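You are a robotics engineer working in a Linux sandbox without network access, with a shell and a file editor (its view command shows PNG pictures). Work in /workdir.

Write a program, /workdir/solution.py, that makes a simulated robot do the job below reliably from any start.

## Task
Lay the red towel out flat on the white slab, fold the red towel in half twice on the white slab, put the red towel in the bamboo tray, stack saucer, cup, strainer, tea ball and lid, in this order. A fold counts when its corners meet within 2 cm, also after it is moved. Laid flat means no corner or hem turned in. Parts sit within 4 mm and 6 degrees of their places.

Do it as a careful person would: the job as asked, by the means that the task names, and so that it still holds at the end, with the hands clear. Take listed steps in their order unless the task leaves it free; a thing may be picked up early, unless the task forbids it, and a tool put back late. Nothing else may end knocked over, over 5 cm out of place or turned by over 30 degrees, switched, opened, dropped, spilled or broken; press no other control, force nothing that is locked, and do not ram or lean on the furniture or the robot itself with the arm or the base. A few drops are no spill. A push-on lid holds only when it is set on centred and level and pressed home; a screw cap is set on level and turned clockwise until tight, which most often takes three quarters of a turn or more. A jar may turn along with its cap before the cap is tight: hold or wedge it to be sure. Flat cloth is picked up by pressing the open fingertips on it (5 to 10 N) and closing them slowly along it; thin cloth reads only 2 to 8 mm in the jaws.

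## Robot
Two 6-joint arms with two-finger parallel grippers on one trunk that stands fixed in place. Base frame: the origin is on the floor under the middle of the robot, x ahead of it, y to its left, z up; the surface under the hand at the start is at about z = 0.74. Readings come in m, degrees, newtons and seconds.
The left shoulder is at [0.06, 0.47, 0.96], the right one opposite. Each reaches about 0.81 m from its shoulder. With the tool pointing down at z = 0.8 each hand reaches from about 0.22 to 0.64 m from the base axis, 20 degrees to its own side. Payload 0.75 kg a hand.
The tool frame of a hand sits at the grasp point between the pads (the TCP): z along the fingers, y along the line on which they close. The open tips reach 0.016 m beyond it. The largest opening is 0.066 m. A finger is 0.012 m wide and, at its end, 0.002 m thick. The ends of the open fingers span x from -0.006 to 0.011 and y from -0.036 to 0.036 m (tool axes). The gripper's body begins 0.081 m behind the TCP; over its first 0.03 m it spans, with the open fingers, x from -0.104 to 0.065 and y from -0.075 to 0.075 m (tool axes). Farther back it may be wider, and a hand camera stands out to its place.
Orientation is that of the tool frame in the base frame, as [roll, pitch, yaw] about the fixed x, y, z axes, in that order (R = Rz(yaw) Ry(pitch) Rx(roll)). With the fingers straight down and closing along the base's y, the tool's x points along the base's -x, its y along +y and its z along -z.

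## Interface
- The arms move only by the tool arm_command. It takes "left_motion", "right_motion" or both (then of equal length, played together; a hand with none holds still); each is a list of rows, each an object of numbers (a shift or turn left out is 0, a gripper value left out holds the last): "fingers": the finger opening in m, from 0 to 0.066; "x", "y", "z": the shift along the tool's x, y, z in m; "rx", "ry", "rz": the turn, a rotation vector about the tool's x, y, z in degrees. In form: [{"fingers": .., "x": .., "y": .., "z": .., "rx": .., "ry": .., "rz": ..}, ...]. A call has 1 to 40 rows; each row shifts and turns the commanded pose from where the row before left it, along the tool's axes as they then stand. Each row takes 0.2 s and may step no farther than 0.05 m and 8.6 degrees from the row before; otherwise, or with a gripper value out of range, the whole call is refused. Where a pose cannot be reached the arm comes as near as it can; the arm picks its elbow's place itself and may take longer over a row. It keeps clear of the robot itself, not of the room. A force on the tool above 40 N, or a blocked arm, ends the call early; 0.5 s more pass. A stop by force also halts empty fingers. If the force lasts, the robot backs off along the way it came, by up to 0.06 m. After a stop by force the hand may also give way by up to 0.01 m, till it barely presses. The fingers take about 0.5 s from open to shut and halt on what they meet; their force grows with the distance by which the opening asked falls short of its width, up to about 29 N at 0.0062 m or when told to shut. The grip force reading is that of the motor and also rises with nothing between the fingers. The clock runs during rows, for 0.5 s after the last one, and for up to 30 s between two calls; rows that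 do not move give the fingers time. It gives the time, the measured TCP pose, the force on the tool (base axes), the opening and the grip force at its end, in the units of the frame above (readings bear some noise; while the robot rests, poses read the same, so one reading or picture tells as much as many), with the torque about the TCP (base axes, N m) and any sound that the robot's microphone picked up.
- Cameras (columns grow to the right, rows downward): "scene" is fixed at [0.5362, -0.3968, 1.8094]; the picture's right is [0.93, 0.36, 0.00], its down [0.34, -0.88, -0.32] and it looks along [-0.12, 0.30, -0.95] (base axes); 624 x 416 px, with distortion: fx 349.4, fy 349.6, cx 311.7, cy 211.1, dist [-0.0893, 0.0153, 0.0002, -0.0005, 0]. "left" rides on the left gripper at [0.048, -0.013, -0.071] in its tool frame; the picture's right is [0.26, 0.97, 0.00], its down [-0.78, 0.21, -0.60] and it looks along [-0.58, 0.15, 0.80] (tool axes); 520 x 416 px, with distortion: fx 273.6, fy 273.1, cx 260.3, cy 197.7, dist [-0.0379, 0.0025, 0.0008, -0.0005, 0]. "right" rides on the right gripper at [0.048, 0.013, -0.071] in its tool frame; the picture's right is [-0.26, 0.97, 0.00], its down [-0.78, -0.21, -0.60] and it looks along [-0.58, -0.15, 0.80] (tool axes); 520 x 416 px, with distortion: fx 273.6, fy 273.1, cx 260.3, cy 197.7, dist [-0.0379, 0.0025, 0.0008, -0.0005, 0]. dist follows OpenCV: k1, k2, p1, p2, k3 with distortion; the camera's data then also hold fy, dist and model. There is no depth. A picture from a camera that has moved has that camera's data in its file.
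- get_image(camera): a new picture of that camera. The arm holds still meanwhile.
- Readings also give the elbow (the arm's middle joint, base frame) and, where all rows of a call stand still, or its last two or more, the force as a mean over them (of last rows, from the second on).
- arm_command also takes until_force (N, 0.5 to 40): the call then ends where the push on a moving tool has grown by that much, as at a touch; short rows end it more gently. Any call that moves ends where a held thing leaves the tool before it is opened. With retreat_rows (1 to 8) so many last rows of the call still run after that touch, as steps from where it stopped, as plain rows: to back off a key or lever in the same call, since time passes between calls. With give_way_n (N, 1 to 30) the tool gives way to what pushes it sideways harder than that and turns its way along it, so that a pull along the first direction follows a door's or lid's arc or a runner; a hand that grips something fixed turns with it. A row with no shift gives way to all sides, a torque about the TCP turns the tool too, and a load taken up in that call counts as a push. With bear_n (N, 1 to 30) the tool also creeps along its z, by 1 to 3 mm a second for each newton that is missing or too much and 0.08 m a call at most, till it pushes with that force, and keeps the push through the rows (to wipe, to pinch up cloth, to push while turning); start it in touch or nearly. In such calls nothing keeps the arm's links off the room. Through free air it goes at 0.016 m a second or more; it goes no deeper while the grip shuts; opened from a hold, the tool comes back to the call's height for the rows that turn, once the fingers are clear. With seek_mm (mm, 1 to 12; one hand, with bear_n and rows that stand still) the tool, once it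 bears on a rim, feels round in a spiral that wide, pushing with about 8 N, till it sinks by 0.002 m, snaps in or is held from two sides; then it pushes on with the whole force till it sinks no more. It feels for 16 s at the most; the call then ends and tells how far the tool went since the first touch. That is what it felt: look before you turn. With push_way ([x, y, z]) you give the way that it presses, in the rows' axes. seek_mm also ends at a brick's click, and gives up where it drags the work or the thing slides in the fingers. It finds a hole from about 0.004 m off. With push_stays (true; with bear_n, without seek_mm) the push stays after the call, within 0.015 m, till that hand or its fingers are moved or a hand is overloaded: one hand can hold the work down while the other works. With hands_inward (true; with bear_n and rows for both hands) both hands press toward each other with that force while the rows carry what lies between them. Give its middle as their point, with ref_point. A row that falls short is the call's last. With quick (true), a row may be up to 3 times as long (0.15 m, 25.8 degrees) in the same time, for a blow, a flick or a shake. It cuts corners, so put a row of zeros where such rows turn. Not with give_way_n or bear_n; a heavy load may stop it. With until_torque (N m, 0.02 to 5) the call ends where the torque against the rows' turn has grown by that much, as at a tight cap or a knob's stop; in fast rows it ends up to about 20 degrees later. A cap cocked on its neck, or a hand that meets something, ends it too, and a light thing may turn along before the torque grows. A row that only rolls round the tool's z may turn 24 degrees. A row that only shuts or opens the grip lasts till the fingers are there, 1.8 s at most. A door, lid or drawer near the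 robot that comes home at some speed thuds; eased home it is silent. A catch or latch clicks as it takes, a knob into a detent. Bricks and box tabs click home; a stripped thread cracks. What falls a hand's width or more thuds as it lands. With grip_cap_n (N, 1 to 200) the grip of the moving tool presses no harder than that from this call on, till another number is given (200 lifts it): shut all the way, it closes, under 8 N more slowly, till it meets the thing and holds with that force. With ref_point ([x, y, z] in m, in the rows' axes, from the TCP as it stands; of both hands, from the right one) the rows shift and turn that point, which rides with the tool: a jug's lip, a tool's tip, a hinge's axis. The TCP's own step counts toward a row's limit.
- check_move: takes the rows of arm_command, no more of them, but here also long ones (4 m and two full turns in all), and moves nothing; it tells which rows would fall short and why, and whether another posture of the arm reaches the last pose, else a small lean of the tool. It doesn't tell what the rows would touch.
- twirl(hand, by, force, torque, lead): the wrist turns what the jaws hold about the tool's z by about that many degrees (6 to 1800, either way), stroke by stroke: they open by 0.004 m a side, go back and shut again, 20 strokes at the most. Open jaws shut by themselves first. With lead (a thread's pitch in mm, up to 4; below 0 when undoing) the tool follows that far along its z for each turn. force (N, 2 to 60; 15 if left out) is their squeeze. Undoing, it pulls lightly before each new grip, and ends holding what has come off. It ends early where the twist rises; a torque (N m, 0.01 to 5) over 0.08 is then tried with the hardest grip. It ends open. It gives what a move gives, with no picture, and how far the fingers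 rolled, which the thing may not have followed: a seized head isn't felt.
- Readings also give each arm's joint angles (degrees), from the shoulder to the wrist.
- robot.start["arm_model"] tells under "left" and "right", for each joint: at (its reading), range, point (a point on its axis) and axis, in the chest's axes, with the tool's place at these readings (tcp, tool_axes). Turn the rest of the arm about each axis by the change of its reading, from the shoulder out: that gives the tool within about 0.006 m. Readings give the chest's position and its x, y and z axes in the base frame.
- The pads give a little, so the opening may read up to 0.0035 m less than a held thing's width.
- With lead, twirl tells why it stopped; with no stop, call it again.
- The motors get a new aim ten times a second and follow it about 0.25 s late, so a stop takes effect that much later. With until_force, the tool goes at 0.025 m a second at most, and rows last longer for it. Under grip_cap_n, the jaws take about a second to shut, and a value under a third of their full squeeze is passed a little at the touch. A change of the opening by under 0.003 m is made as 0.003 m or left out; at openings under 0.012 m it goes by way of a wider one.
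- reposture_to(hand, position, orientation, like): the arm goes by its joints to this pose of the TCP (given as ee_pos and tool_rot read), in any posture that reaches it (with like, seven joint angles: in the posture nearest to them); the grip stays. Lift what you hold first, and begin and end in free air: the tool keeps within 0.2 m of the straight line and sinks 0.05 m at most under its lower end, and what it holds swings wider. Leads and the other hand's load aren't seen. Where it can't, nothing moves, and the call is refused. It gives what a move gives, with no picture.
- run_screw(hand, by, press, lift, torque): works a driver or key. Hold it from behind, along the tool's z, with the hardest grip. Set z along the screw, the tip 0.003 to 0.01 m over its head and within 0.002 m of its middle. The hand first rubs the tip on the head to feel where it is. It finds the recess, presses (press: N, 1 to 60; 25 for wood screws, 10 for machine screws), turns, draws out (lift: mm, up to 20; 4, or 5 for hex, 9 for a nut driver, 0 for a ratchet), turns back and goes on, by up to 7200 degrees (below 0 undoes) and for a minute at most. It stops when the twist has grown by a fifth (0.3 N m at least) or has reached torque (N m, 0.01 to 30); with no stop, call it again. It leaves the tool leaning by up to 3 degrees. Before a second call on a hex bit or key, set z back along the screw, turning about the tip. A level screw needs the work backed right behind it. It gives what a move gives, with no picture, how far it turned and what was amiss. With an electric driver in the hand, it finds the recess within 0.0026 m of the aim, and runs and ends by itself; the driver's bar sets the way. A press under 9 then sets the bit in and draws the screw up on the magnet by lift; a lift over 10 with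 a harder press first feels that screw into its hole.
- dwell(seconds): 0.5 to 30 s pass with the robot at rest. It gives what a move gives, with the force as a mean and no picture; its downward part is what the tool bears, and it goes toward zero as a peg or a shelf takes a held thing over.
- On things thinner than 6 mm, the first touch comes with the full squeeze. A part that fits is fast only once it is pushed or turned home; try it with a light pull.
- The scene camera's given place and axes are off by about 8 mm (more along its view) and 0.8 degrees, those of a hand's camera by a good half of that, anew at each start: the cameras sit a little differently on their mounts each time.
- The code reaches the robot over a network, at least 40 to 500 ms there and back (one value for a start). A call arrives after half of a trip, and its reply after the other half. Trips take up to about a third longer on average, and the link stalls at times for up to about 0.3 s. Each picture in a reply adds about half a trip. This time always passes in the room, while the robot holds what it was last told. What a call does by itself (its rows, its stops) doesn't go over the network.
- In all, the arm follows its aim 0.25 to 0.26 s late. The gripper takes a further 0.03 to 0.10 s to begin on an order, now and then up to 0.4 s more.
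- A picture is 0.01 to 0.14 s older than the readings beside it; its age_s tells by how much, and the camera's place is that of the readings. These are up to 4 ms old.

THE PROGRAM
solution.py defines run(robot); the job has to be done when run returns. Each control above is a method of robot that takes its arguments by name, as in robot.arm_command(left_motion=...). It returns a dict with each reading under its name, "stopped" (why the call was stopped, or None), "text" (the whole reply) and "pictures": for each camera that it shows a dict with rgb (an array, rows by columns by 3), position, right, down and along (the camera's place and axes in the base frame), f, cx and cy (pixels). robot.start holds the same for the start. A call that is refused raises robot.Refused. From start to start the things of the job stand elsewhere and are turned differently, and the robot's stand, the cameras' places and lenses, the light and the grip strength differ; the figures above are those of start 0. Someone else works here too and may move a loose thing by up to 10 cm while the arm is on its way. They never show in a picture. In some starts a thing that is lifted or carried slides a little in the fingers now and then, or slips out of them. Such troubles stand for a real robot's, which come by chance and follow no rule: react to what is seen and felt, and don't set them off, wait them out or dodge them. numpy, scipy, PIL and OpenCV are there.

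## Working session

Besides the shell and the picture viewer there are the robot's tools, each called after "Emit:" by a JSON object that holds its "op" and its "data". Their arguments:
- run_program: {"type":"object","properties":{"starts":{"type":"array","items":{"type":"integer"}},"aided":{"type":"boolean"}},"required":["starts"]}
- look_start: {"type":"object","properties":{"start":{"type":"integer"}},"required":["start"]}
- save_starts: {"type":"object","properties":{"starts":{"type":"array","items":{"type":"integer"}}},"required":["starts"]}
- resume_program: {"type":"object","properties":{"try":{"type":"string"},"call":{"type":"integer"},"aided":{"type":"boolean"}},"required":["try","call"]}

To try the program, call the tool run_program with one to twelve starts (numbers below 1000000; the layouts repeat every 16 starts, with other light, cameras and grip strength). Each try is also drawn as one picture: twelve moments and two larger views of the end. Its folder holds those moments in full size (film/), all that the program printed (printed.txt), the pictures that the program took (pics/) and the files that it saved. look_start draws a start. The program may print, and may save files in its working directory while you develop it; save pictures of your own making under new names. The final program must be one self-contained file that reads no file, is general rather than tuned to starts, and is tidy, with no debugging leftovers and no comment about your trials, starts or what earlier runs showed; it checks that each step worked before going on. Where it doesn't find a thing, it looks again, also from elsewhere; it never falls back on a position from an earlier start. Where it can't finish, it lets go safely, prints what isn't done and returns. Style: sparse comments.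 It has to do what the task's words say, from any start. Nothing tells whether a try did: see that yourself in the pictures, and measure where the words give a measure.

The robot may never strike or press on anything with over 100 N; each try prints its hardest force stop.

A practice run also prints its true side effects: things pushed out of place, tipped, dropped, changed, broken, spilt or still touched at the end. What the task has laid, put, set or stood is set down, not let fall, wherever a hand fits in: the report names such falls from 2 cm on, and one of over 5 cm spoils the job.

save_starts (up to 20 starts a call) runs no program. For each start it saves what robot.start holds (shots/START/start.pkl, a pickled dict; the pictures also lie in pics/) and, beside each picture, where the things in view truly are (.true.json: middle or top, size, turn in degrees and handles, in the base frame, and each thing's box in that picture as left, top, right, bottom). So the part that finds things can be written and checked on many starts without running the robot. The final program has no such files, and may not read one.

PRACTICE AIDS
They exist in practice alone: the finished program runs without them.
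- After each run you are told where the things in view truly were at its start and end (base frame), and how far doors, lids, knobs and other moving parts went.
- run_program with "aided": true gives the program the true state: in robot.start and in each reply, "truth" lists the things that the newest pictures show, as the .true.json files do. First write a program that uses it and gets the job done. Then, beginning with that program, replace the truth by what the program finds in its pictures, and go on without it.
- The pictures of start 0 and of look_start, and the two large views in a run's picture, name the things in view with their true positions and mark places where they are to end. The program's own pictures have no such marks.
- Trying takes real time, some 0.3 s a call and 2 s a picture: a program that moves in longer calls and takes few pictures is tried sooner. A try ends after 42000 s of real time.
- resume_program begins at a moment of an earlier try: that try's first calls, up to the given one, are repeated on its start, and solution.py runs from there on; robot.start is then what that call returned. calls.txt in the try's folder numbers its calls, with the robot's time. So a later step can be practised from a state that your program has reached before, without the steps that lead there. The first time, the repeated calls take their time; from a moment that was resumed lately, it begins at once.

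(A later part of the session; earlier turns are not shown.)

```bash
cd /workdir && cat src/base.py
```

```text
from functools import cached_property

import numpy as np
import cv2
from scipy import ndimage, optimize
from scipy.spatial.transform import Rotation as Rot

TIP = np.array([0.003, 0.0, 0.016])     # middle of the fingertips, tool axes
UPPER, FORE, WRIST = np.array([0.0595, 0.0, 0.3]), 0.3, 0.2
LOW = np.radians([-170, -100, 24, -170, 16, -172])
HIGH = np.radians([170, 68, 174, 170, 123, 172])
BAND = np.radians([0.12, 0.7, 0.4, 0.25, 0.22, 0.15])      # how far friction holds a joint behind its order
STIFF = np.array([45.0, 160, 140, 12, 35, 12])              # N m a radian
BODY_BALLS = [(x, y, -0.089, 0.017) for x in (-0.014, 0.014) for y in (-0.06, -0.03, 0, 0.03, 0.06)] + \
             [(-0.085, 0, -0.115, 0.031), (-0.045, 0, -0.125, 0.02), (0, 0, -0.125, 0.032), (0, 0, -0.16, 0.032)]
FINGER_BALLS = [(0.003, 0.001, 0.011, 0.006), (0.002, 0.005, -0.004, 0.011), (0.001, 0.008, -0.027, 0.018), (0, 0.008, -0.055, 0.027)]
OPEN = 0.066
SLAB = (0.4, 0.5)
UP = np.array([0.0, 0.0, 1.0])


class Trouble(Exception):
    pass


class Slip(Exception):
    pass


# ---------------------------------------------------------------- geometry

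def unit(v):
    v = np.asarray(v, float)
    return v / max(np.linalg.norm(v), 1e-9)


def dist(a, b):
    return float(np.linalg.norm(np.asarray(a)[:2] - np.asarray(b)[:2]))


def heading(v):
    return np.degrees(np.arctan2(v[1], v[0]))


def direction(deg):
    return np.array([np.cos(np.radians(deg)), np.sin(np.radians(deg)), 0.0])


def wrap(angle, period=360.0):
    return (angle + period / 2) % period - period / 2


def at(p, z):
    return np.array([p[0], p[1], z], float)


def about_y(a):
    c, s = np.cos(a), np.sin(a)
    return np.array([[c, 0, s], [0, 1, 0], [-s, 0, c]])


def about_z(a):
    c, s = np.cos(a), np.sin(a)
    return np.array([[c, -s, 0], [s, c, 0], [0, 0, 1]])


def turned(vector):
    return cv2.Rodrigues(np.array(vector, float))[0]


def turn_between(Ra, Rb):
    return Rot.from_matrix(Ra.T @ Rb).as_rotvec()


def tool(yaw, tilt=0.0, spin=0.0):
    """Fingers down, leaning by tilt toward the heading yaw and closing across it, then spun about their own axis."""
    return about_z(np.radians(yaw)) @ about_y(np.radians(180 - tilt)) @ about_z(np.radians(spin))


# ---------------------------------------------------------------- arms

class Hand:
    """Poses are those of the fingertips' middle; joint vectors are in radians, without the offsets the motors don't see."""

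    def __init__(self, name, start):
        self.name, self.side = name, 1.0 if name == 'left' else -1.0
        self.shoulder = np.array(start['chest position'], float) + start['arm_model'][name]['point'][1]
        self.offset, self.shift = np.zeros(6), np.zeros(3)
        self.mount = self.load = None
        self.read(start)
        self.order = self.aim = self.slack = self.q

    def links(self, q):
        upper = about_z(q[0]) @ about_y(q[1])
        fore = upper @ about_y(q[2])
        R = fore @ about_z(q[3]) @ about_y(q[4]) @ about_z(q[5])
        elbow = self.shoulder + self.shift + upper @ UPPER
        wrist = elbow + FORE * fore[:, 2]
        return elbow, wrist, wrist + WRIST * R[:, 2], R

    def forward(self, q):
        _, _, tcp, R = self.links(q)
        return tcp + R @ TIP, R

    def inverse(self, tip, R, near):
        w = tip - R @ TIP - WRIST * R[:, 2] - self.shoulder - self.shift
        upper, crook = np.linalg.norm(UPPER), np.arctan2(UPPER[0], UPPER[2])
        bend = np.arccos(np.clip((w @ w - upper ** 2 - FORE ** 2) / (2 * upper * FORE), -1, 1))
        rise = np.arctan2(np.hypot(w[0], w[1]), w[2]) - np.arctan2(FORE * np.sin(bend), upper + FORE * np.cos(bend))
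        arm = [np.arctan2(w[1], w[0]), rise - crook, bend + crook]
        M = (about_z(arm[0]) @ about_y(arm[1] + arm[2])).T @ R
        a, b, c = np.arctan2(M[1, 2], M[0, 2]), np.arccos(np.clip(M[2, 2], -1, 1)), np.arctan2(M[2, 1], -M[2, 0])
        return near + wrap(np.array(arm + [a, b, c]) - near, 2 * np.pi)

    def read(self, reply):
        n, s = self.name, -self.side
        j = reply[n + '_joint angles']
        R = Rot.from_euler('xyz', reply[n + '_tool_rot'], degrees=True).as_matrix()
        rough = np.radians([s * j[0], j[1], j[3], s * j[4], j[5], s * j[6]])
        fine = self.inverse(reply[n + '_ee_pos'] + self.shift + R @ TIP, R, rough)
        self.q = fine if np.abs(fine - rough).max() < 0.01 else rough
        self.gap, self.force = reply[n + '_finger_gap'], np.array(reply[n + '_ft_force'], float)

    def order_for(self, aim, gain=1.0):
        """The order that brings the joints to aim: friction holds each a dead band behind its order, at slack."""
        change = aim - self.slack
        moves = np.abs(change) > 0.15 * BAND
        self.slack = np.where(moves, self.slack + change, self.slack)
        self.order = np.where(moves, self.slack + np.sign(change) * BAND - (1 - gain) * change, self.order)
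        self.aim = aim
        return self.order

    def row(self, a, b):
        (_, _, p, R), (_, _, p2, R2) = self.links(a), self.links(b)
        return [*map(float, R.T @ (p2 - p)), *map(float, np.degrees(turn_between(R, R2)))]

    def pushing(self, force):
        """The aim at which the soft joints push with this force where the fingertips are held up."""
        tip = self.forward(self.aim)[0]
        return self.aim + np.array([(self.forward(self.aim + 1e-4 * e)[0] - tip) @ force for e in np.eye(6)]) / 1e-4 / STIFF

    @property
    def pose(self):
        return self.forward(self.q + self.offset)

    @property
    def tip(self):
        return self.pose[0]

    @property
    def goal(self):
        return self.forward(self.aim + self.offset)

    def bearing(self, p):
        return heading(np.asarray(p)[:2] - self.shoulder[:2])

    def reaches(self, tip, R, spare=0.0):
        q = self.inverse(np.asarray(tip, float), R, np.array([0, 0, 1, 0, 1.0, 0]))
        return bool(np.all(q > LOW + np.radians(spare)) and np.all(q < HIGH - np.radians(spare)))

    def tilt_for(self, tip, yaw, wish=0.0):
        """The tilt nearest to wish with which tip is reached with ease, or None."""
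        tilts = sorted(np.arange(-45.0, 80.0), key=lambda t: abs(t - wish))
        return next((t for t in tilts if self.reaches(tip, tool(yaw, t), 4)), None)

    def lean(self, tip, yaw=None, wish=0.0):
        yaw = self.bearing(tip) if yaw is None else yaw
        tilt = self.tilt_for(tip, yaw, wish)
        if tilt is None:
            raise Trouble(f'the {self.name} hand does not reach {np.round(tip, 2)}')
        return tool(yaw, tilt)

    def ease(self, tip, R, spare=4.0):
        """R, leant toward or away from the shoulder by as little as the reach needs."""
        axis = np.cross(direction(self.bearing(tip)), UP)
        for tilt in sorted(np.radians(np.arange(-60.0, 80.0, 2)), key=abs):
            if self.reaches(tip, turned(tilt * axis) @ R, spare):
                return turned(tilt * axis) @ R
        raise Trouble(f'the {self.name} hand does not reach {np.round(tip, 2)}')

    def balls(self, tip, R, gap=OPEN):
        """Centres and radii of balls that fill the hand and the forearm."""
        fingers = [(x, s * (gap / 2 + y), z, r) for s in (-1, 1) for x, y, z, r in FINGER_BALLS]
        own = np.array(BODY_BALLS + fingers + [(0.05, -0.013 * self.side, -0.073, 0.017)])
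        elbow, wrist, tcp, _ = self.links(self.inverse(np.asarray(tip, float), R, np.array([0, 0, 1, 0, 1.0, 0])))
        return np.r_[tcp + own[:, :3] @ R.T, np.linspace(wrist, elbow, 7)], np.r_[own[:, 3], [0.035] * 7]


def space(a, b):
    """Least distance between two sets of balls."""
    return float((np.linalg.norm(a[0][:, None] - b[0], axis=2) - a[1][:, None] - b[1]).min())


class Rig:
    def __init__(self, robot):
        self.robot = robot
        self.left, self.right = Hand('left', robot.start), Hand('right', robot.start)
        self.hands = (self.left, self.right)
        self.last = robot.start
        self.table = 0.74
        self.scene = self.slab = self.slab_yaw = self.border = None
        self.white = {}

    def send(self, tracks, free=True, gain=1.0, **options):
        """tracks: hand -> [(joints, opening)], one a row. True if all rows were played."""
        rows = {h: [] for h in tracks}
        for steps in zip(*tracks.values()):
            before = {h: h.order for h in tracks}
            moves = {h: h.order_for(aim, gain) - before[h] for h, (aim, _) in zip(tracks, steps)}
            sizes = [np.linalg.norm(np.reshape(h.row(before[h], h.order), (2, 3)), axis=1) for h in tracks]
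            n = int(np.max(sizes / np.array([0.045, 7.8]))) + 1
            for h, (_, opening) in zip(tracks, steps):
                for k in range(n):
                    row = dict(zip(('x', 'y', 'z', 'rx', 'ry', 'rz'), h.row(before[h] + moves[h] * k / n, before[h] + moves[h] * (k + 1) / n)))
                    rows[h].append(row if opening is None else dict(row, fingers=float(np.clip(opening, 0, OPEN))))
        played = True
        for k in range(0, len(rows[h]), 40):
            if played:
                self.last = self.robot.arm_command(**{h.name + '_motion': r[k:k + 40] for h, r in rows.items()}, **options)
                played = not (self.last['stopped'] or 'short by' in self.last['text'])
        for h in self.hands:
            h.read(self.last)
        for h in tracks:
            if not played:
                h.order = h.aim = h.slack = h.q
            elif free:
                h.order, h.slack = h.order + h.q - h.slack, h.q
        return played

    def go(self, goals, step=0.03, turn=6.0, rest=0, **options):
        """goals: hand -> (tip, rotation, opening) or a list of such; None keeps a value. The hands move together."""
        goals = {h: g if isinstance(g, list) else [g] for h, g in goals.items()}
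        tracks = {h: [] for h in goals}
        now = {h: h.goal for h in goals}
        for k in range(len(next(iter(goals.values())))):
            legs, n = {}, 1
            for h, g in goals.items():
                tip, R, opening = (tuple(g[k]) + (None, None))[:3]
                tip, R = now[h][0] if tip is None else np.asarray(tip, float), now[h][1] if R is None else R
                legs[h] = (*now[h], tip, turn_between(now[h][1], R), opening)
                n = max(n, np.linalg.norm(tip - now[h][0]) / step, np.degrees(np.linalg.norm(legs[h][3])) / turn)
                now[h] = (tip, R)
            n = int(np.ceil(n - 1e-6))
            for h, (a, Ra, b, w, opening) in legs.items():
                for i in range(1, n + 1):
                    near, tip = (tracks[h][-1][0] if tracks[h] else h.aim) + h.offset, a + (b - a) * i / n
                    q = h.inverse(tip, h.ease(tip, Ra @ turned(w * i / n), 0), near)
                    tracks[h].append((q - h.offset, opening))
        return self.send({h: t + [t[-1]] * rest for h, t in tracks.items()}, **options)

    def settle(self, hands, within=0.0015, tries=3, height=None):
        """Repeats the last aim till the fingertips are there, within that much aside and that height."""
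        for _ in range(tries):
            off = [h for h in hands if dist(h.tip, h.goal[0]) > within or abs(h.tip[2] - h.goal[0][2]) > (height or within)]
            if off:
                self.send({h: [(h.aim, None)] * 2 for h in off}, gain=0.5)

    def fingers(self, hands, opening, **options):
        """Moves only the fingers, and waits till they stand."""
        for _ in range(6):
            before = [h.gap for h in hands]
            self.last = self.robot.arm_command(**{h.name + '_motion': [{'fingers': float(opening)}] for h in hands}, **options)
            for h in self.hands:
                h.read(self.last)
            if all(abs(h.gap - gap) < 0.0004 or abs(h.gap - opening) < 0.001 for h, gap in zip(hands, before)):
                break

    def picture(self, camera):
        self.seen = self.robot.get_image(camera=camera)
        return self.seen['pictures'][camera]

    def look(self, hand=None):
        return self.place(View(self.picture(hand.name if hand else 'scene'), hand))

    def place(self, view):
        hand = view.hand
        if self.scene is None:
            return view
        view.white = self.white[hand]
        view.clear = np.ones(view.rgb.shape[:2], np.uint8)
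        if hand:
            _, _, tcp, R = hand.links(hand.q + hand.offset)
            view.p, view.R = tcp + R @ hand.mount[0], R @ hand.mount[1]
            view.clear[hand.fingers] = 0
        else:
            view.p, view.R = self.scene
        return view
```

```bash
cd /workdir && cat src/towel.py
```

```text
# ---------------------------------------------------------------- handling the towel

BITE = 0.022        # how far inside a corner the fingers close


def holds(h):
    return 0.0007 < h.gap < 0.016


def other(rig, h):
    return rig.right if h is rig.left else rig.left


def nearest_x(rig):
    return max(rig.slab[0] - 0.2, 0.245)


def has_room(rig, points):
    """Whether a hand there keeps clear of the robot's stand and the tea things."""
    return (points[..., 0] > nearest_x(rig) - 0.015) & (points[..., 1] < rig.border - 0.03)


def carry(h, p, tilt=0.0, yaw=None):
    p = np.array(p, float)
    return p, h.lean(p, yaw, tilt)


def draw(rig, path, **options):
    """Moves hands that hold the towel through these poses. Raises Slip if one loses it."""
    for _ in range(3):
        played = rig.go({h: [poses[h] for poses in path] for h in path[0]}, **options)
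        if not all(holds(h) for h in path[0]):
            print('   SLIP', [(h.gap, h.tip) for h in path[0]])
            raise Slip
        if played:
            break
        path = path[int(np.argmin([sum(np.linalg.norm(h.tip - poses[h][0]) for h in poses) for poses in path])):]


def overview(rig, tag=''):
    top = Top(rig.look(None, tag), rig.slab + [0, -0.1, 0.001], 0.56, 0.002)
    if not top.cloth.any():
        raise Trouble('the towel was not found')
    tell(rig, tag)
    return top


def stand_back(rig, tag=''):
    """An overview with the hands out of the way. Notes how far the tea things reach onto the slab."""
    park(rig)
    top = overview(rig, tag)
    dark = (top.rgb[..., 0] < 0.6) & top.seen & ~top.shaped(top.cloth, cv2.MORPH_DILATE, 0.012)
    slab = cv2.fillConvexPoly(np.zeros(dark.shape, np.uint8), top.pixels(rectangle(rig.slab, rig.slab_yaw, SLAB, 0)).astype(np.int32), 1)
    patches, count = ndimage.label(top.shaped(dark & (slab > 0), cv2.MORPH_OPEN, 0.014))
    spans = [top.places(np.argwhere(patches == k + 1)[:, ::-1])[:, 1] - rig.slab[1] for k in range(count)]
    rig.border = rig.slab[1] + max(min([0.24] + [y.min() for y in spans if y.max() > 0.235]), 0.12)
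    print('   border %.3f' % (rig.border - rig.slab[1]))
    return top


def facing(h, p, distance=0.12):
    """A pose from which the open fingers point at p."""
    tools = [tool(h.bearing(p), tilt) for tilt in sorted(range(-40, 60, 2), key=abs)]
    R = next((R for R in tools if h.reaches(p - distance * R[:, 2], R, 4)), None)
    if R is None:
        raise Slip
    return p - distance * R[:, 2], R, OPEN


def hover(rig, spots):
    """A close view of each hand's spot."""
    rig.go({h: facing(h, at(p, rig.table)) for h, p in spots.items()})
    return {h: Top(rig.look(h, 'hover'), at(p, rig.table + 0.001), 0.15, 0.001) for h, p in spots.items()}


def pinch(rig, poses, width=OPEN, force=1.0):
    """Gathers the cloth with the fingertips on the table, and eases off to shut them."""
    rig.go({h: [(p + 0.05 * UP, R, width), (p + 0.012 * UP, R)] for h, (p, R) in poses.items()})
    rig.settle(poses, 0.002)
    rig.go({h: (p - 0.002 * UP, R) for h, (p, R) in poses.items()}, step=0.005, free=False)
    down = {h: h.aim for h in poses}
    e1 = {h: h.tip - poses[h][0] for h in poses}
    for _ in range(3):
        rows = int(max(h.gap for h in poses) / 0.009) + 1
        if rig.send({h: [(h.pushing(-force * UP), w) for w in [None, *np.linspace(h.gap, 0.014, rows + 1)[1:]]] for h in poses}, free=False):
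            break
    for _ in range(3):
        if rig.send({h: [(down[h], 0)] * 2 for h in poses}, free=False):
            break
    for h in poses: print('  pinch', h.name, poses[h][0][:2], 'tilt %.0f' % np.degrees(np.arccos(-poses[h][1][2, 2])), 'down', (e1[h] * 1000).round(1), 'shut', ((h.tip - poses[h][0]) * 1000).round(1), 'gap', h.gap, 't', rig.last['clock'])
    return all(holds(h) for h in poses)


def press_apart(rig, ways, force, lift=0.0):
    """Opens fingers that stand on the cloth: one tip holds it while the other sweeps toward that heading, higher by lift."""
    tracks = {h: [] for h in ways}
    for h, way in ways.items():
        (p, R), first = h.goal, h.gap
        for gap in [first, *np.linspace(first, OPEN, 9), OPEN]:
            pose = p + (gap - first) / 2 * direction(way), turned(lift / max(gap, 0.01) * direction(way - 90)) @ R
            h.aim = h.inverse(*pose, h.aim + h.offset) - h.offset
            tracks[h].append((h.pushing(-force * UP), gap if gap > first else None))
    for _ in range(3):
        if rig.send(tracks, free=False):
            break
        done = 1 + int(8 * min(h.gap for h in ways) / OPEN)
        tracks = {h: track[done - 11:] for h, track in tracks.items()}
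    for h in ways: print('   opened', h.name, ((h.tip - h.goal[0]) * 1000).round(1), h.gap)
    rig.go({h: (h.tip + 0.06 * UP,) for h in ways}, step=0.02)


def let_go(rig, hands):
    rig.go({h: [(None, None, max(h.gap, 0.012)), (None, None, max(h.gap, 0.024)), (h.tip + 0.05 * UP,),
                (*carry(h, at(h.tip, max(h.tip[2] + 0.05, rig.table + 0.12))), OPEN)] for h in hands}, step=0.02)


def on_edge(rig, middle, yaw, height, apart, turn=45, lean=18):
    """Both hands at the corners of an edge that runs across the heading yaw. Where it is short, the left hand's motor faces out."""
    short = apart < 0.185
    spots = {h: at(middle + h.side * apart / 2 * direction(yaw + 90), rig.table + height) for h in rig.hands}
    return {h: (p, h.ease(p, tool(yaw - turn * h.side, lean * (short or turn > 60), 180 * (short and h is rig.left)), 1.5)) for h, p in spots.items()}


def edge_between(left, right):
    """Middle, heading into the cloth and width."""
    return (left + right) / 2, heading(left - right) - 90, dist(left, right)


def see_corner(rig, h, guess, yaw, tag='corner'):
    point, inward, legs = fit_corner(Top(rig.look(h, tag), at(guess, rig.table + 0.002), 0.13, 0.0008), guess, yaw, h.side)
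    print('   ', tag, h.name, (point * 1000).round()[:2], 'yaw %.0f legs %.0f' % (inward, legs))
    return point, inward, legs


def take_edge(rig, ends, bite):
    """Grips the two corners of an edge through all layers. Gives its middle, heading and width."""
    middle, yaw, width = edge_between(*ends)
    spots = {h: at(middle + 0.015 * direction(yaw) + h.side * max(width / 2, 0.088) * direction(yaw + 90), rig.table + 0.09) for h in rig.hands}
    rig.go({h: (p, h.ease(p, tool(yaw)), OPEN) for h, p in spots.items()}, rest=1)
    middle, yaw, width = edge_between(*(see_corner(rig, h, end, yaw)[0] for h, end in zip(rig.hands, ends)))
    inset = 0.707 * bite
    poses = on_edge(rig, middle + inset * direction(yaw), yaw, 0.0, width - 2 * inset, lean=0)
    aside = {h: p + 0.09 * UP + 0.04 * h.side * direction(yaw + 90) for h, (p, R) in poses.items()}
    rig.go({h: [(p,), (p, h.ease(p, poses[h][1], 1))] for h, p in aside.items()}, turn=7)
    if not pinch(rig, poses):
        raise Slip
    return middle, yaw, width


def peel(rig, edge, path):
    """Lifts the gripped edge by this path of (way ahead, height), taut from the first on. Gives the hands' distance."""
    middle, yaw, width = edge
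    draw(rig, [on_edge(rig, middle + 0.035 * direction(yaw), yaw, 0.06, width - 0.021)], step=0.01, free=False)
    apart = dist(rig.left.tip, rig.right.tip) + 0.008
    print('   peel width %.3f apart %.3f' % (width, apart))
    draw(rig, [on_edge(rig, middle + ahead * direction(yaw), yaw, height, apart) for ahead, height in path], step=0.02, free=False)
    return apart


def slide(rig, start, goal, spots):
    """Moves the towel from start to goal (centre, heading) under fingertips pressed on each hand's spot (ahead, left)."""
    def poses(share, height):
        centre, yaw = (a + share * (b - a) for a, b in zip(start, goal))
        places = {h: at(centre + ahead * direction(yaw) + left * direction(yaw + 90), rig.table + height) for h, (ahead, left) in spots.items()}
        return {h: (*carry(h, p, 0, yaw - (start[1] + goal[1]) / 2 - 45 * h.side), 0.03) for h, p in places.items()}

    for height in (0.08, 0.015):
        rig.go(poses(0, height))
    rig.go(poses(0, -0.004), step=0.006, free=False)
    rig.go({h: [poses(share, -0.004)[h] for share in (0.33, 0.67, 1)] for h in spots}, step=0.01, free=False)
    rig.go(poses(1, 0.06), step=0.015)
```

```bash
cd /workdir && cat src/flat.py src/tray.py
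```

```text
# ---------------------------------------------------------------- laying the towel flat

DIAGONAL = float(np.hypot(LONG, SHORT))


def lane(rig):
    """Where the middle between the hands keeps clear of the tea things."""
    return min(rig.slab[1] - 0.02, rig.border - 0.25, 0.02)


def end_of(rig, top, way):
    """The cloth's farthest point that way with room for a hand, and the way into the cloth from there."""
    cloth = top.points
    free = cloth[has_room(rig, cloth)]
    if not len(free):
        raise Slip
    point = free[np.argmax(free @ way)]
    return point, unit(cloth[np.linalg.norm(cloth - point, axis=1) < 0.045].mean(0) - point)


def straddling(rig, h, p, inward):
    """A pose with the fingertips level, on both sides of the line from p inward as nearly as the arm can."""
    p = at(p, rig.table)
    off = wrap(heading(inward) - h.bearing(p), 180)
    for share in np.linspace(1, 0, 10):
        yaw = h.bearing(p) + share * off
        tilt = h.tilt_for(p, yaw)
        if tilt is not None and (abs(tilt) <= 20 or share == 0):
            return p, tool(yaw, tilt)
    print('   out of reach', p)
    raise Slip


def nearer_hand(rig, p):
    return min(rig.hands, key=lambda h: dist(h.shoulder, p))


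def take_open_corner(rig, top):
    """Grips a corner that lies open to view. Gives the hand, or None."""
    def handy(c, h):
        return has_room(rig, c.point) and dist(c.point + BITE * c.inward, h.shoulder) < 0.69

    for guess in [c for c in find_corners(top) if handy(c, nearer_hand(rig, c.point))][:3]:
        h = nearer_hand(rig, guess.point)
        park(rig, [other(rig, h)])
        for c in find_corners(hover(rig, {h: guess.point + BITE * guess.inward})[h]):
            print('   candidate', c.point[:2], 'flaw %.2f' % c.flaw, c.flaws.round(1), from_corner(rig, c.point))
            if c.flaw < 1.2 and handy(c, h):
                if pinch(rig, {h: straddling(rig, h, c.point + (BITE + c.ear / 2) * c.inward, c.inward)}):
                    return h
                let_go(rig, [h])
                break


def take_end(rig, h, guess, way):
    """Grips the cloth at its farthest point that way."""
    for bite in (BITE, BITE + 0.01, BITE + 0.02):
        for _ in range(4):
            top = hover(rig, {h: guess})[h]
            point, inward = end_of(rig, top, way)
            guess, moved = point, dist(point, guess)
            if moved < 0.03:
                break
        print('   end', point[:2], from_corner(rig, point), [(round(c.flaw, 2), c.flaws.round(1)) for c in find_corners(top) if dist(c.point, point) < 0.04][:1])
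        if pinch(rig, {h: straddling(rig, h, point + bite * inward, inward)}):
            return
        let_go(rig, [h])
    raise Slip


def trail(rig, h, length):
    """Lets the towel hang out from the hand, and draws its tail out on the table. Gives the tail's likely place and its way."""
    near = np.array([nearest_x(rig) + 0.02, min(-0.14 * h.side, rig.border - 0.06), rig.table])
    far = at([near[0] + 0.235, min(near[1] + 0.3 * h.side, rig.border - 0.08)], rig.table)
    draw(rig, [{h: carry(h, p, tilt)} for p, tilt in ((at(h.tip, max(h.tip[2], rig.table + 0.15)), 15),
                                                      (at((h.tip + near) / 2, rig.table + 0.47), 35), (near + 0.49 * UP, 45))], rest=3)
    draw(rig, [{h: carry(h, near + share * (far - near) + (length - sunk) * UP, tilt)} for share, sunk, tilt in
               ((0, -0.02, 45), (0.32, 0.025, 40), (0.74, 0.1, 35), (1, 0.18, 30))], step=0.02)
    return near + 0.37 * (far - near), unit(near - far)


def take_lowest_corner(rig, top):
    """Hung up by any point, the towel has a corner lowest. Gives the hand that took it."""
    way = unit([-1.0, -0.2, 0])
    point = end_of(rig, top, way)[0]
    h = nearer_hand(rig, point)
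    park(rig, [other(rig, h)])
    take_end(rig, h, point, way)
    way = trail(rig, h, 0.31)[1]
    draw(rig, [{h: carry(h, at(h.tip, rig.table + 0.02))}])
    let_go(rig, [h])
    park(rig, [h])
    take_end(rig, other(rig, h), end_of(rig, overview(rig, 'tail'), way)[0], way)
    return other(rig, h)


def abreast(rig, ahead, height, width, tilt):
    return {h: carry(h, [nearest_x(rig) + ahead, lane(rig) + h.side * width / 2, rig.table + height], tilt, -50 * h.side) for h in rig.hands}


def stretch(rig, ahead, height, least, most):
    """Draws the towel taut between the hands. Gives their distance."""
    draw(rig, [{h: carry(h, at(h.tip, max(h.tip[2], rig.table + 0.14)), 10) for h in rig.hands}, abreast(rig, ahead, height, least, 35)], step=0.025)
    for width in np.arange(least + 0.02, most + 0.001, 0.02):
        draw(rig, [abreast(rig, ahead, height, width, 35)], step=0.006, free=False)
        if width - dist(rig.left.tip, rig.right.tip) > 0.014:
            break
    print('  taut %.3f' % dist(rig.left.tip, rig.right.tip), held_corners(rig))
    return dist(rig.left.tip, rig.right.tip)


def peak_way(h):
    return unit([1.0, 0.6 * h.side, 0])


def upper_peak(rig, top):
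    """Held by its diagonal the towel lies in two peaks. Gives the hand on the upper one's side, told by the stripes."""
    middle = at((rig.left.tip + rig.right.tip) / 2, top.origin[2])
    grain, clear = top.grain(middle + np.mgrid[0.05:0.125:0.002, -0.045:0.045:0.002, 0:1].reshape(3, -1).T)
    off = {h: abs(wrap(grain - heading(end_of(rig, top, peak_way(h))[0] - other(rig, h).tip), 90)) for h in rig.hands}
    print('  peaks grain %.0f clear %.2f' % (grain, clear), np.round(list(off.values())))
    return min(off, key=off.get)


def unfold(rig, h):
    """From a corner in this hand to a towel that lies nearly flat."""
    for tries_left in (1, 0):
        take_end(rig, other(rig, h), *trail(rig, h, DIAGONAL - BITE))
        width = stretch(rig, 0.275, 0.27, 0.34, 0.44)
        draw(rig, [abreast(rig, ahead, height, width - 0.01, tilt) for ahead, height, tilt in
                   ((0.315, 0.23, 35), (0.235, 0.16, 30), (0.075, 0.05, 10), (0.015, 0.015, 0))], step=0.02)
        if width > DIAGONAL - 0.06 or not tries_left:
            break
        let_go(rig, [other(rig, h)])
        park(rig, [other(rig, h)])
    top = overview(rig, 'diagonal')
    h = upper_peak(rig, top)
    let_go(rig, [h])
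    take_end(rig, h, end_of(rig, top, peak_way(h))[0], peak_way(h))
    lay_out(rig)


def lay_out(rig):
    """Lays the towel down by the long edge that the hands hold, drawing it toward the robot."""
    width, ahead = stretch(rig, 0.28, 0.33, 0.3, 0.38), near_hem(rig) - nearest_x(rig)
    draw(rig, [abreast(rig, ahead + way, height, width - 0.006, tilt) for way, height, tilt in
               ((0.34, 0.285, 35), (0.25, 0.23, 30), (0.18, 0.17, 20), (0.09, 0.055, 10), (0.045, 0.015, 0))], step=0.02)
    let_go(rig, rig.hands)


def turn_over(rig, sheet):
    """Brings what is tucked under to the top."""
    for h, corner in zip(rig.hands, sheet.corners[[0, 3]]):
        take_end(rig, h, corner, direction(sheet.yaw + 45 * h.side))
    lay_out(rig)


def near_hem(rig):
    return max(rig.slab[0] - 0.185, 0.275)


def square_up(rig, sheet, y, within):
    """Slides the towel to its place on the slab if it lies farther off than that. True if it did."""
    middle, yaw, _ = edge_between(*sheet.corners[[0, 3]])
    goal = at([near_hem(rig) + SHORT, y], middle[2])
    off = dist(middle, goal) + 0.003 * abs(yaw) > within
    if off:
        slide(rig, (middle, yaw), (goal, 0.0), {h: (-0.11, 0.13 * h.side) for h in rig.hands})
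    return off


def sweep(rig, sheet, k):
    """One hand holds the towel down while the other's fingertips graze it along the diagonal, out over corner k."""
    h = rig.hands[k // 2]
    holder, opposite = other(rig, h), at(sheet.corners[k - 2], rig.table)
    way = unit((1, -1, -1, 1)[k] * SHORT * direction(sheet.yaw) + h.side * LONG * direction(sheet.yaw + 90))
    pin, line = opposite + 0.075 * way, opposite + np.arange(0.285, DIAGONAL + 0.015, 0.005)[:, None] * way
    line = line[has_room(rig, line) & (np.linalg.norm((line - h.shoulder)[:, :2], axis=1) < 0.69)]
    if len(line) < 10 or dist(pin, holder.shoulder) > 0.69:
        return
    lean = 25 if pin[0] > 0.31 else 10
    rig.go({holder: (*carry(holder, pin + 0.08 * UP, lean), 0.06), h: (*carry(h, line[0] + 0.08 * UP), 0.04)})
    rig.go({holder: (pin,), h: carry(h, line[0] + 0.012 * UP)}, step=0.014, free=False)
    rig.send({holder: [(holder.pushing(-12 * UP), None)] * 2}, free=False)
    rig.go({h: [carry(h, p + 0.0015 * UP) for p in line[[0, len(line) // 2, -1]]]}, step=0.012, free=False)
    print('  swept', k, ((holder.tip - pin) * 1000).round(1), ((h.tip - h.goal[0]) * 1000).round(1))
    rig.go({holder: carry(holder, pin + 0.08 * UP, lean), h: carry(h, line[-1] + 0.08 * UP)})


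def turned_in(rig, sheet):
    """Which corners don't show as whole ones from close by."""
    whole = np.zeros(4, bool)
    for pair in ((0, 2), (1, 3)):
        spots = sheet.corners[list(pair)]
        tops = hover(rig, {h: p + 0.015 * unit(sheet.corners.mean(0) - p) for h, p in zip(rig.hands, spots)})
        for h, k in zip(rig.hands, pair):
            seen = [c for c in find_corners(tops[h]) if dist(c.point, sheet.corners[k]) < 0.03]
            print('   corner', k, [(round(c.ear * 1000, 1), c.flaws.round(1), from_corner(rig, c.point)) for c in seen[:1]])
            whole[k] = any(c.ear < 0.007 and c.flaws[0] < 1.3 for c in seen)
    return ~whole


def smooth(rig):
    """Sweeps out the worst corner for as long as that helps. Gives the sheet and whether it lies flat."""
    left = np.full(4, np.inf)
    for sweeps_left in range(7, -1, -1):
        sheet = Sheet(stand_back(rig, 'laid'))
        if sheet.share < 0.55 or abs(sheet.lack[3]) > 0.08:
            break
        if square_up(rig, sheet, lane(rig), 0.05):
            sheet = Sheet(stand_back(rig, 'laid'))
        flaws = np.maximum(sheet.lack, 0) + 0.5 * sheet.dents
        faults = flaws + np.roll(flaws, 1) + 0.001 * np.maximum(sheet.angles - 105, 0)
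        if sheet.share > 0.955 and sheet.lack.max() < 0.02 and sheet.dents.max() < 0.016 and sheet.angles.max() < 122:
            ears = turned_in(rig, sheet)
            if not ears.any():
                return sheet, True
            faults += 0.04 * ears
        worth = np.where(faults < 0.8 * left, faults * [0.7, 1, 1, 0.7], 0)
        k = int(worth.argmax())
        if worth[k] < 0.45 * faults.max() or not sweeps_left:
            break
        left[k] = faults[k]
        sweep(rig, sheet, k)
    return sheet, False


def flatten(rig):
    held = [h for h in rig.hands if holds(h)][:1]
    free = [h for h in rig.hands if h not in held]
    if any(h.gap < 0.06 for h in free):
        let_go(rig, free)
    park(rig, free)
    top = None if held else stand_back(rig, 'state')
    unfold(rig, held[0] if held else take_open_corner(rig, top) or take_lowest_corner(rig, top))
    sheet, flat = smooth(rig)
    if not flat and sheet.share > 0.55 and abs(sheet.lack[3]) < 0.06:
        turn_over(rig, sheet)
        sheet, flat = smooth(rig)
    if not flat:
        raise Slip
    if np.any(np.abs(sheet.corners - rig.slab)[:, :2] > np.array(SLAB) / 2):
        square_up(rig, sheet, min(rig.slab[1] - 0.035, rig.border - 0.21), 0)
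        sheet = Sheet(stand_back(rig, 'laid'))
    return sheet


# ---------------------------------------------------------------- the tray

TRAY, WALL = (0.26, 0.2), 0.007


def find_box(top, mask, size):
    """Centre and heading of the rectangle of this size that mask fills best, and how well (1 at most)."""
    n = len(mask)
    inner = tuple(int(round(s / top.step)) | 1 for s in size[::-1])
    outer = tuple(s + 2 * int(0.012 / top.step) for s in inner)
    best = (-1.0, None, 0.0)
    for steps in (np.arange(-88.0, 90, 4), np.arange(-3, 3.1, 0.5)):
        for yaw in best[2] + steps:
            M = cv2.getRotationMatrix2D((n / 2, n / 2), -yaw, 1)
            level = cv2.warpAffine(mask.astype(np.float32), M, (n, n))
            a, b = (cv2.boxFilter(level, -1, k, normalize=False, borderType=cv2.BORDER_CONSTANT) for k in (inner, outer))
            score = a / np.prod(inner) - 0.5 * (b - a) / (np.prod(outer) - np.prod(inner))
            if score.max() > best[0]:
                spot = np.argwhere(score > score.max() - 0.005).mean(0)
                best = (score.max(), top.places(cv2.invertAffineTransform(M) @ [spot[1], spot[0], 1]), yaw)
    return best[1], wrap(best[2], 180), best[0]


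def tray_in(view, around):
    top = Top(view, around + 0.018 * UP, 0.4, 0.003)
    wood = top.seen & bamboo(cv2.GaussianBlur(top.rgb, (0, 0), 1))
    filled = ndimage.binary_fill_holes(top.shaped(wood | top.cloth, cv2.MORPH_CLOSE, 0.012))
    filled &= ndimage.distance_transform_edt(~top.shaped(wood, cv2.MORPH_OPEN, 0.009)) * top.step < 0.09
    centre, yaw, fit = find_box(top, np.where(top.seen, filled * (1 - 0.3 * top.cloth), 0.4), TRAY)
    print('   tray', centre, yaw, round(fit, 2))
    return (at(centre, around[2]), yaw) if fit > 0.55 else None


def find_tray(rig):
    """Centre of the tray and heading of its long side."""
    h, beside = rig.right, rig.slab - [0, 0.38, 0]
    rough = tray_in(rig.look(), beside)
    spots = [rough[0] if rough else beside, beside + [0.1, -0.12, 0], beside + [0, 0.15, 0]]
    for _ in range(6):
        spot = spots.pop(0)
        rig.go({h: (*carry(h, spot + [-0.08, 0, 0.33], 0, 0), OPEN)}, rest=1)
        found = tray_in(rig.look(h, 'tray'), spot)
        if found and dist(found[0], spot) < 0.04:
            return found
        spots = [found[0]] + spots if found else spots + [spot]
    raise Trouble('the tray was not found')


def slide_tray(rig, goal, within):
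    """Draws the tray by the middle of its right rim to goal (centre, heading). Gives where it took it from."""
    h, first = rig.right, None
    for _ in range(5):
        now = find_tray(rig)
        if dist(now[0], goal[0]) < within and abs(now[1] - goal[1]) < 6:
            return first or now
        (p, R), (p2, R2) = [(c - (TRAY[1] - WALL) / 2 * direction(yaw + 90) + 0.011 * UP, tool(yaw)) for c, yaw in (now, goal)]
        rig.go({h: [(p + 0.1 * UP, R, 0.036), (p + 0.03 * UP,)]})
        rig.settle([h], 0.003)
        rig.go({h: (p,)}, step=0.012, free=False)
        rig.fingers([h], 0)
        if 0.003 < h.gap < 0.012:
            first = first or now
            rig.go({h: (p2 + 0.002 * UP, R2)}, step=0.02, turn=4, free=False)
        rig.fingers([h], 0.024)
        rig.go({h: (h.goal[0] + 0.1 * UP,)})
    raise Trouble('the tray could not be moved')
```

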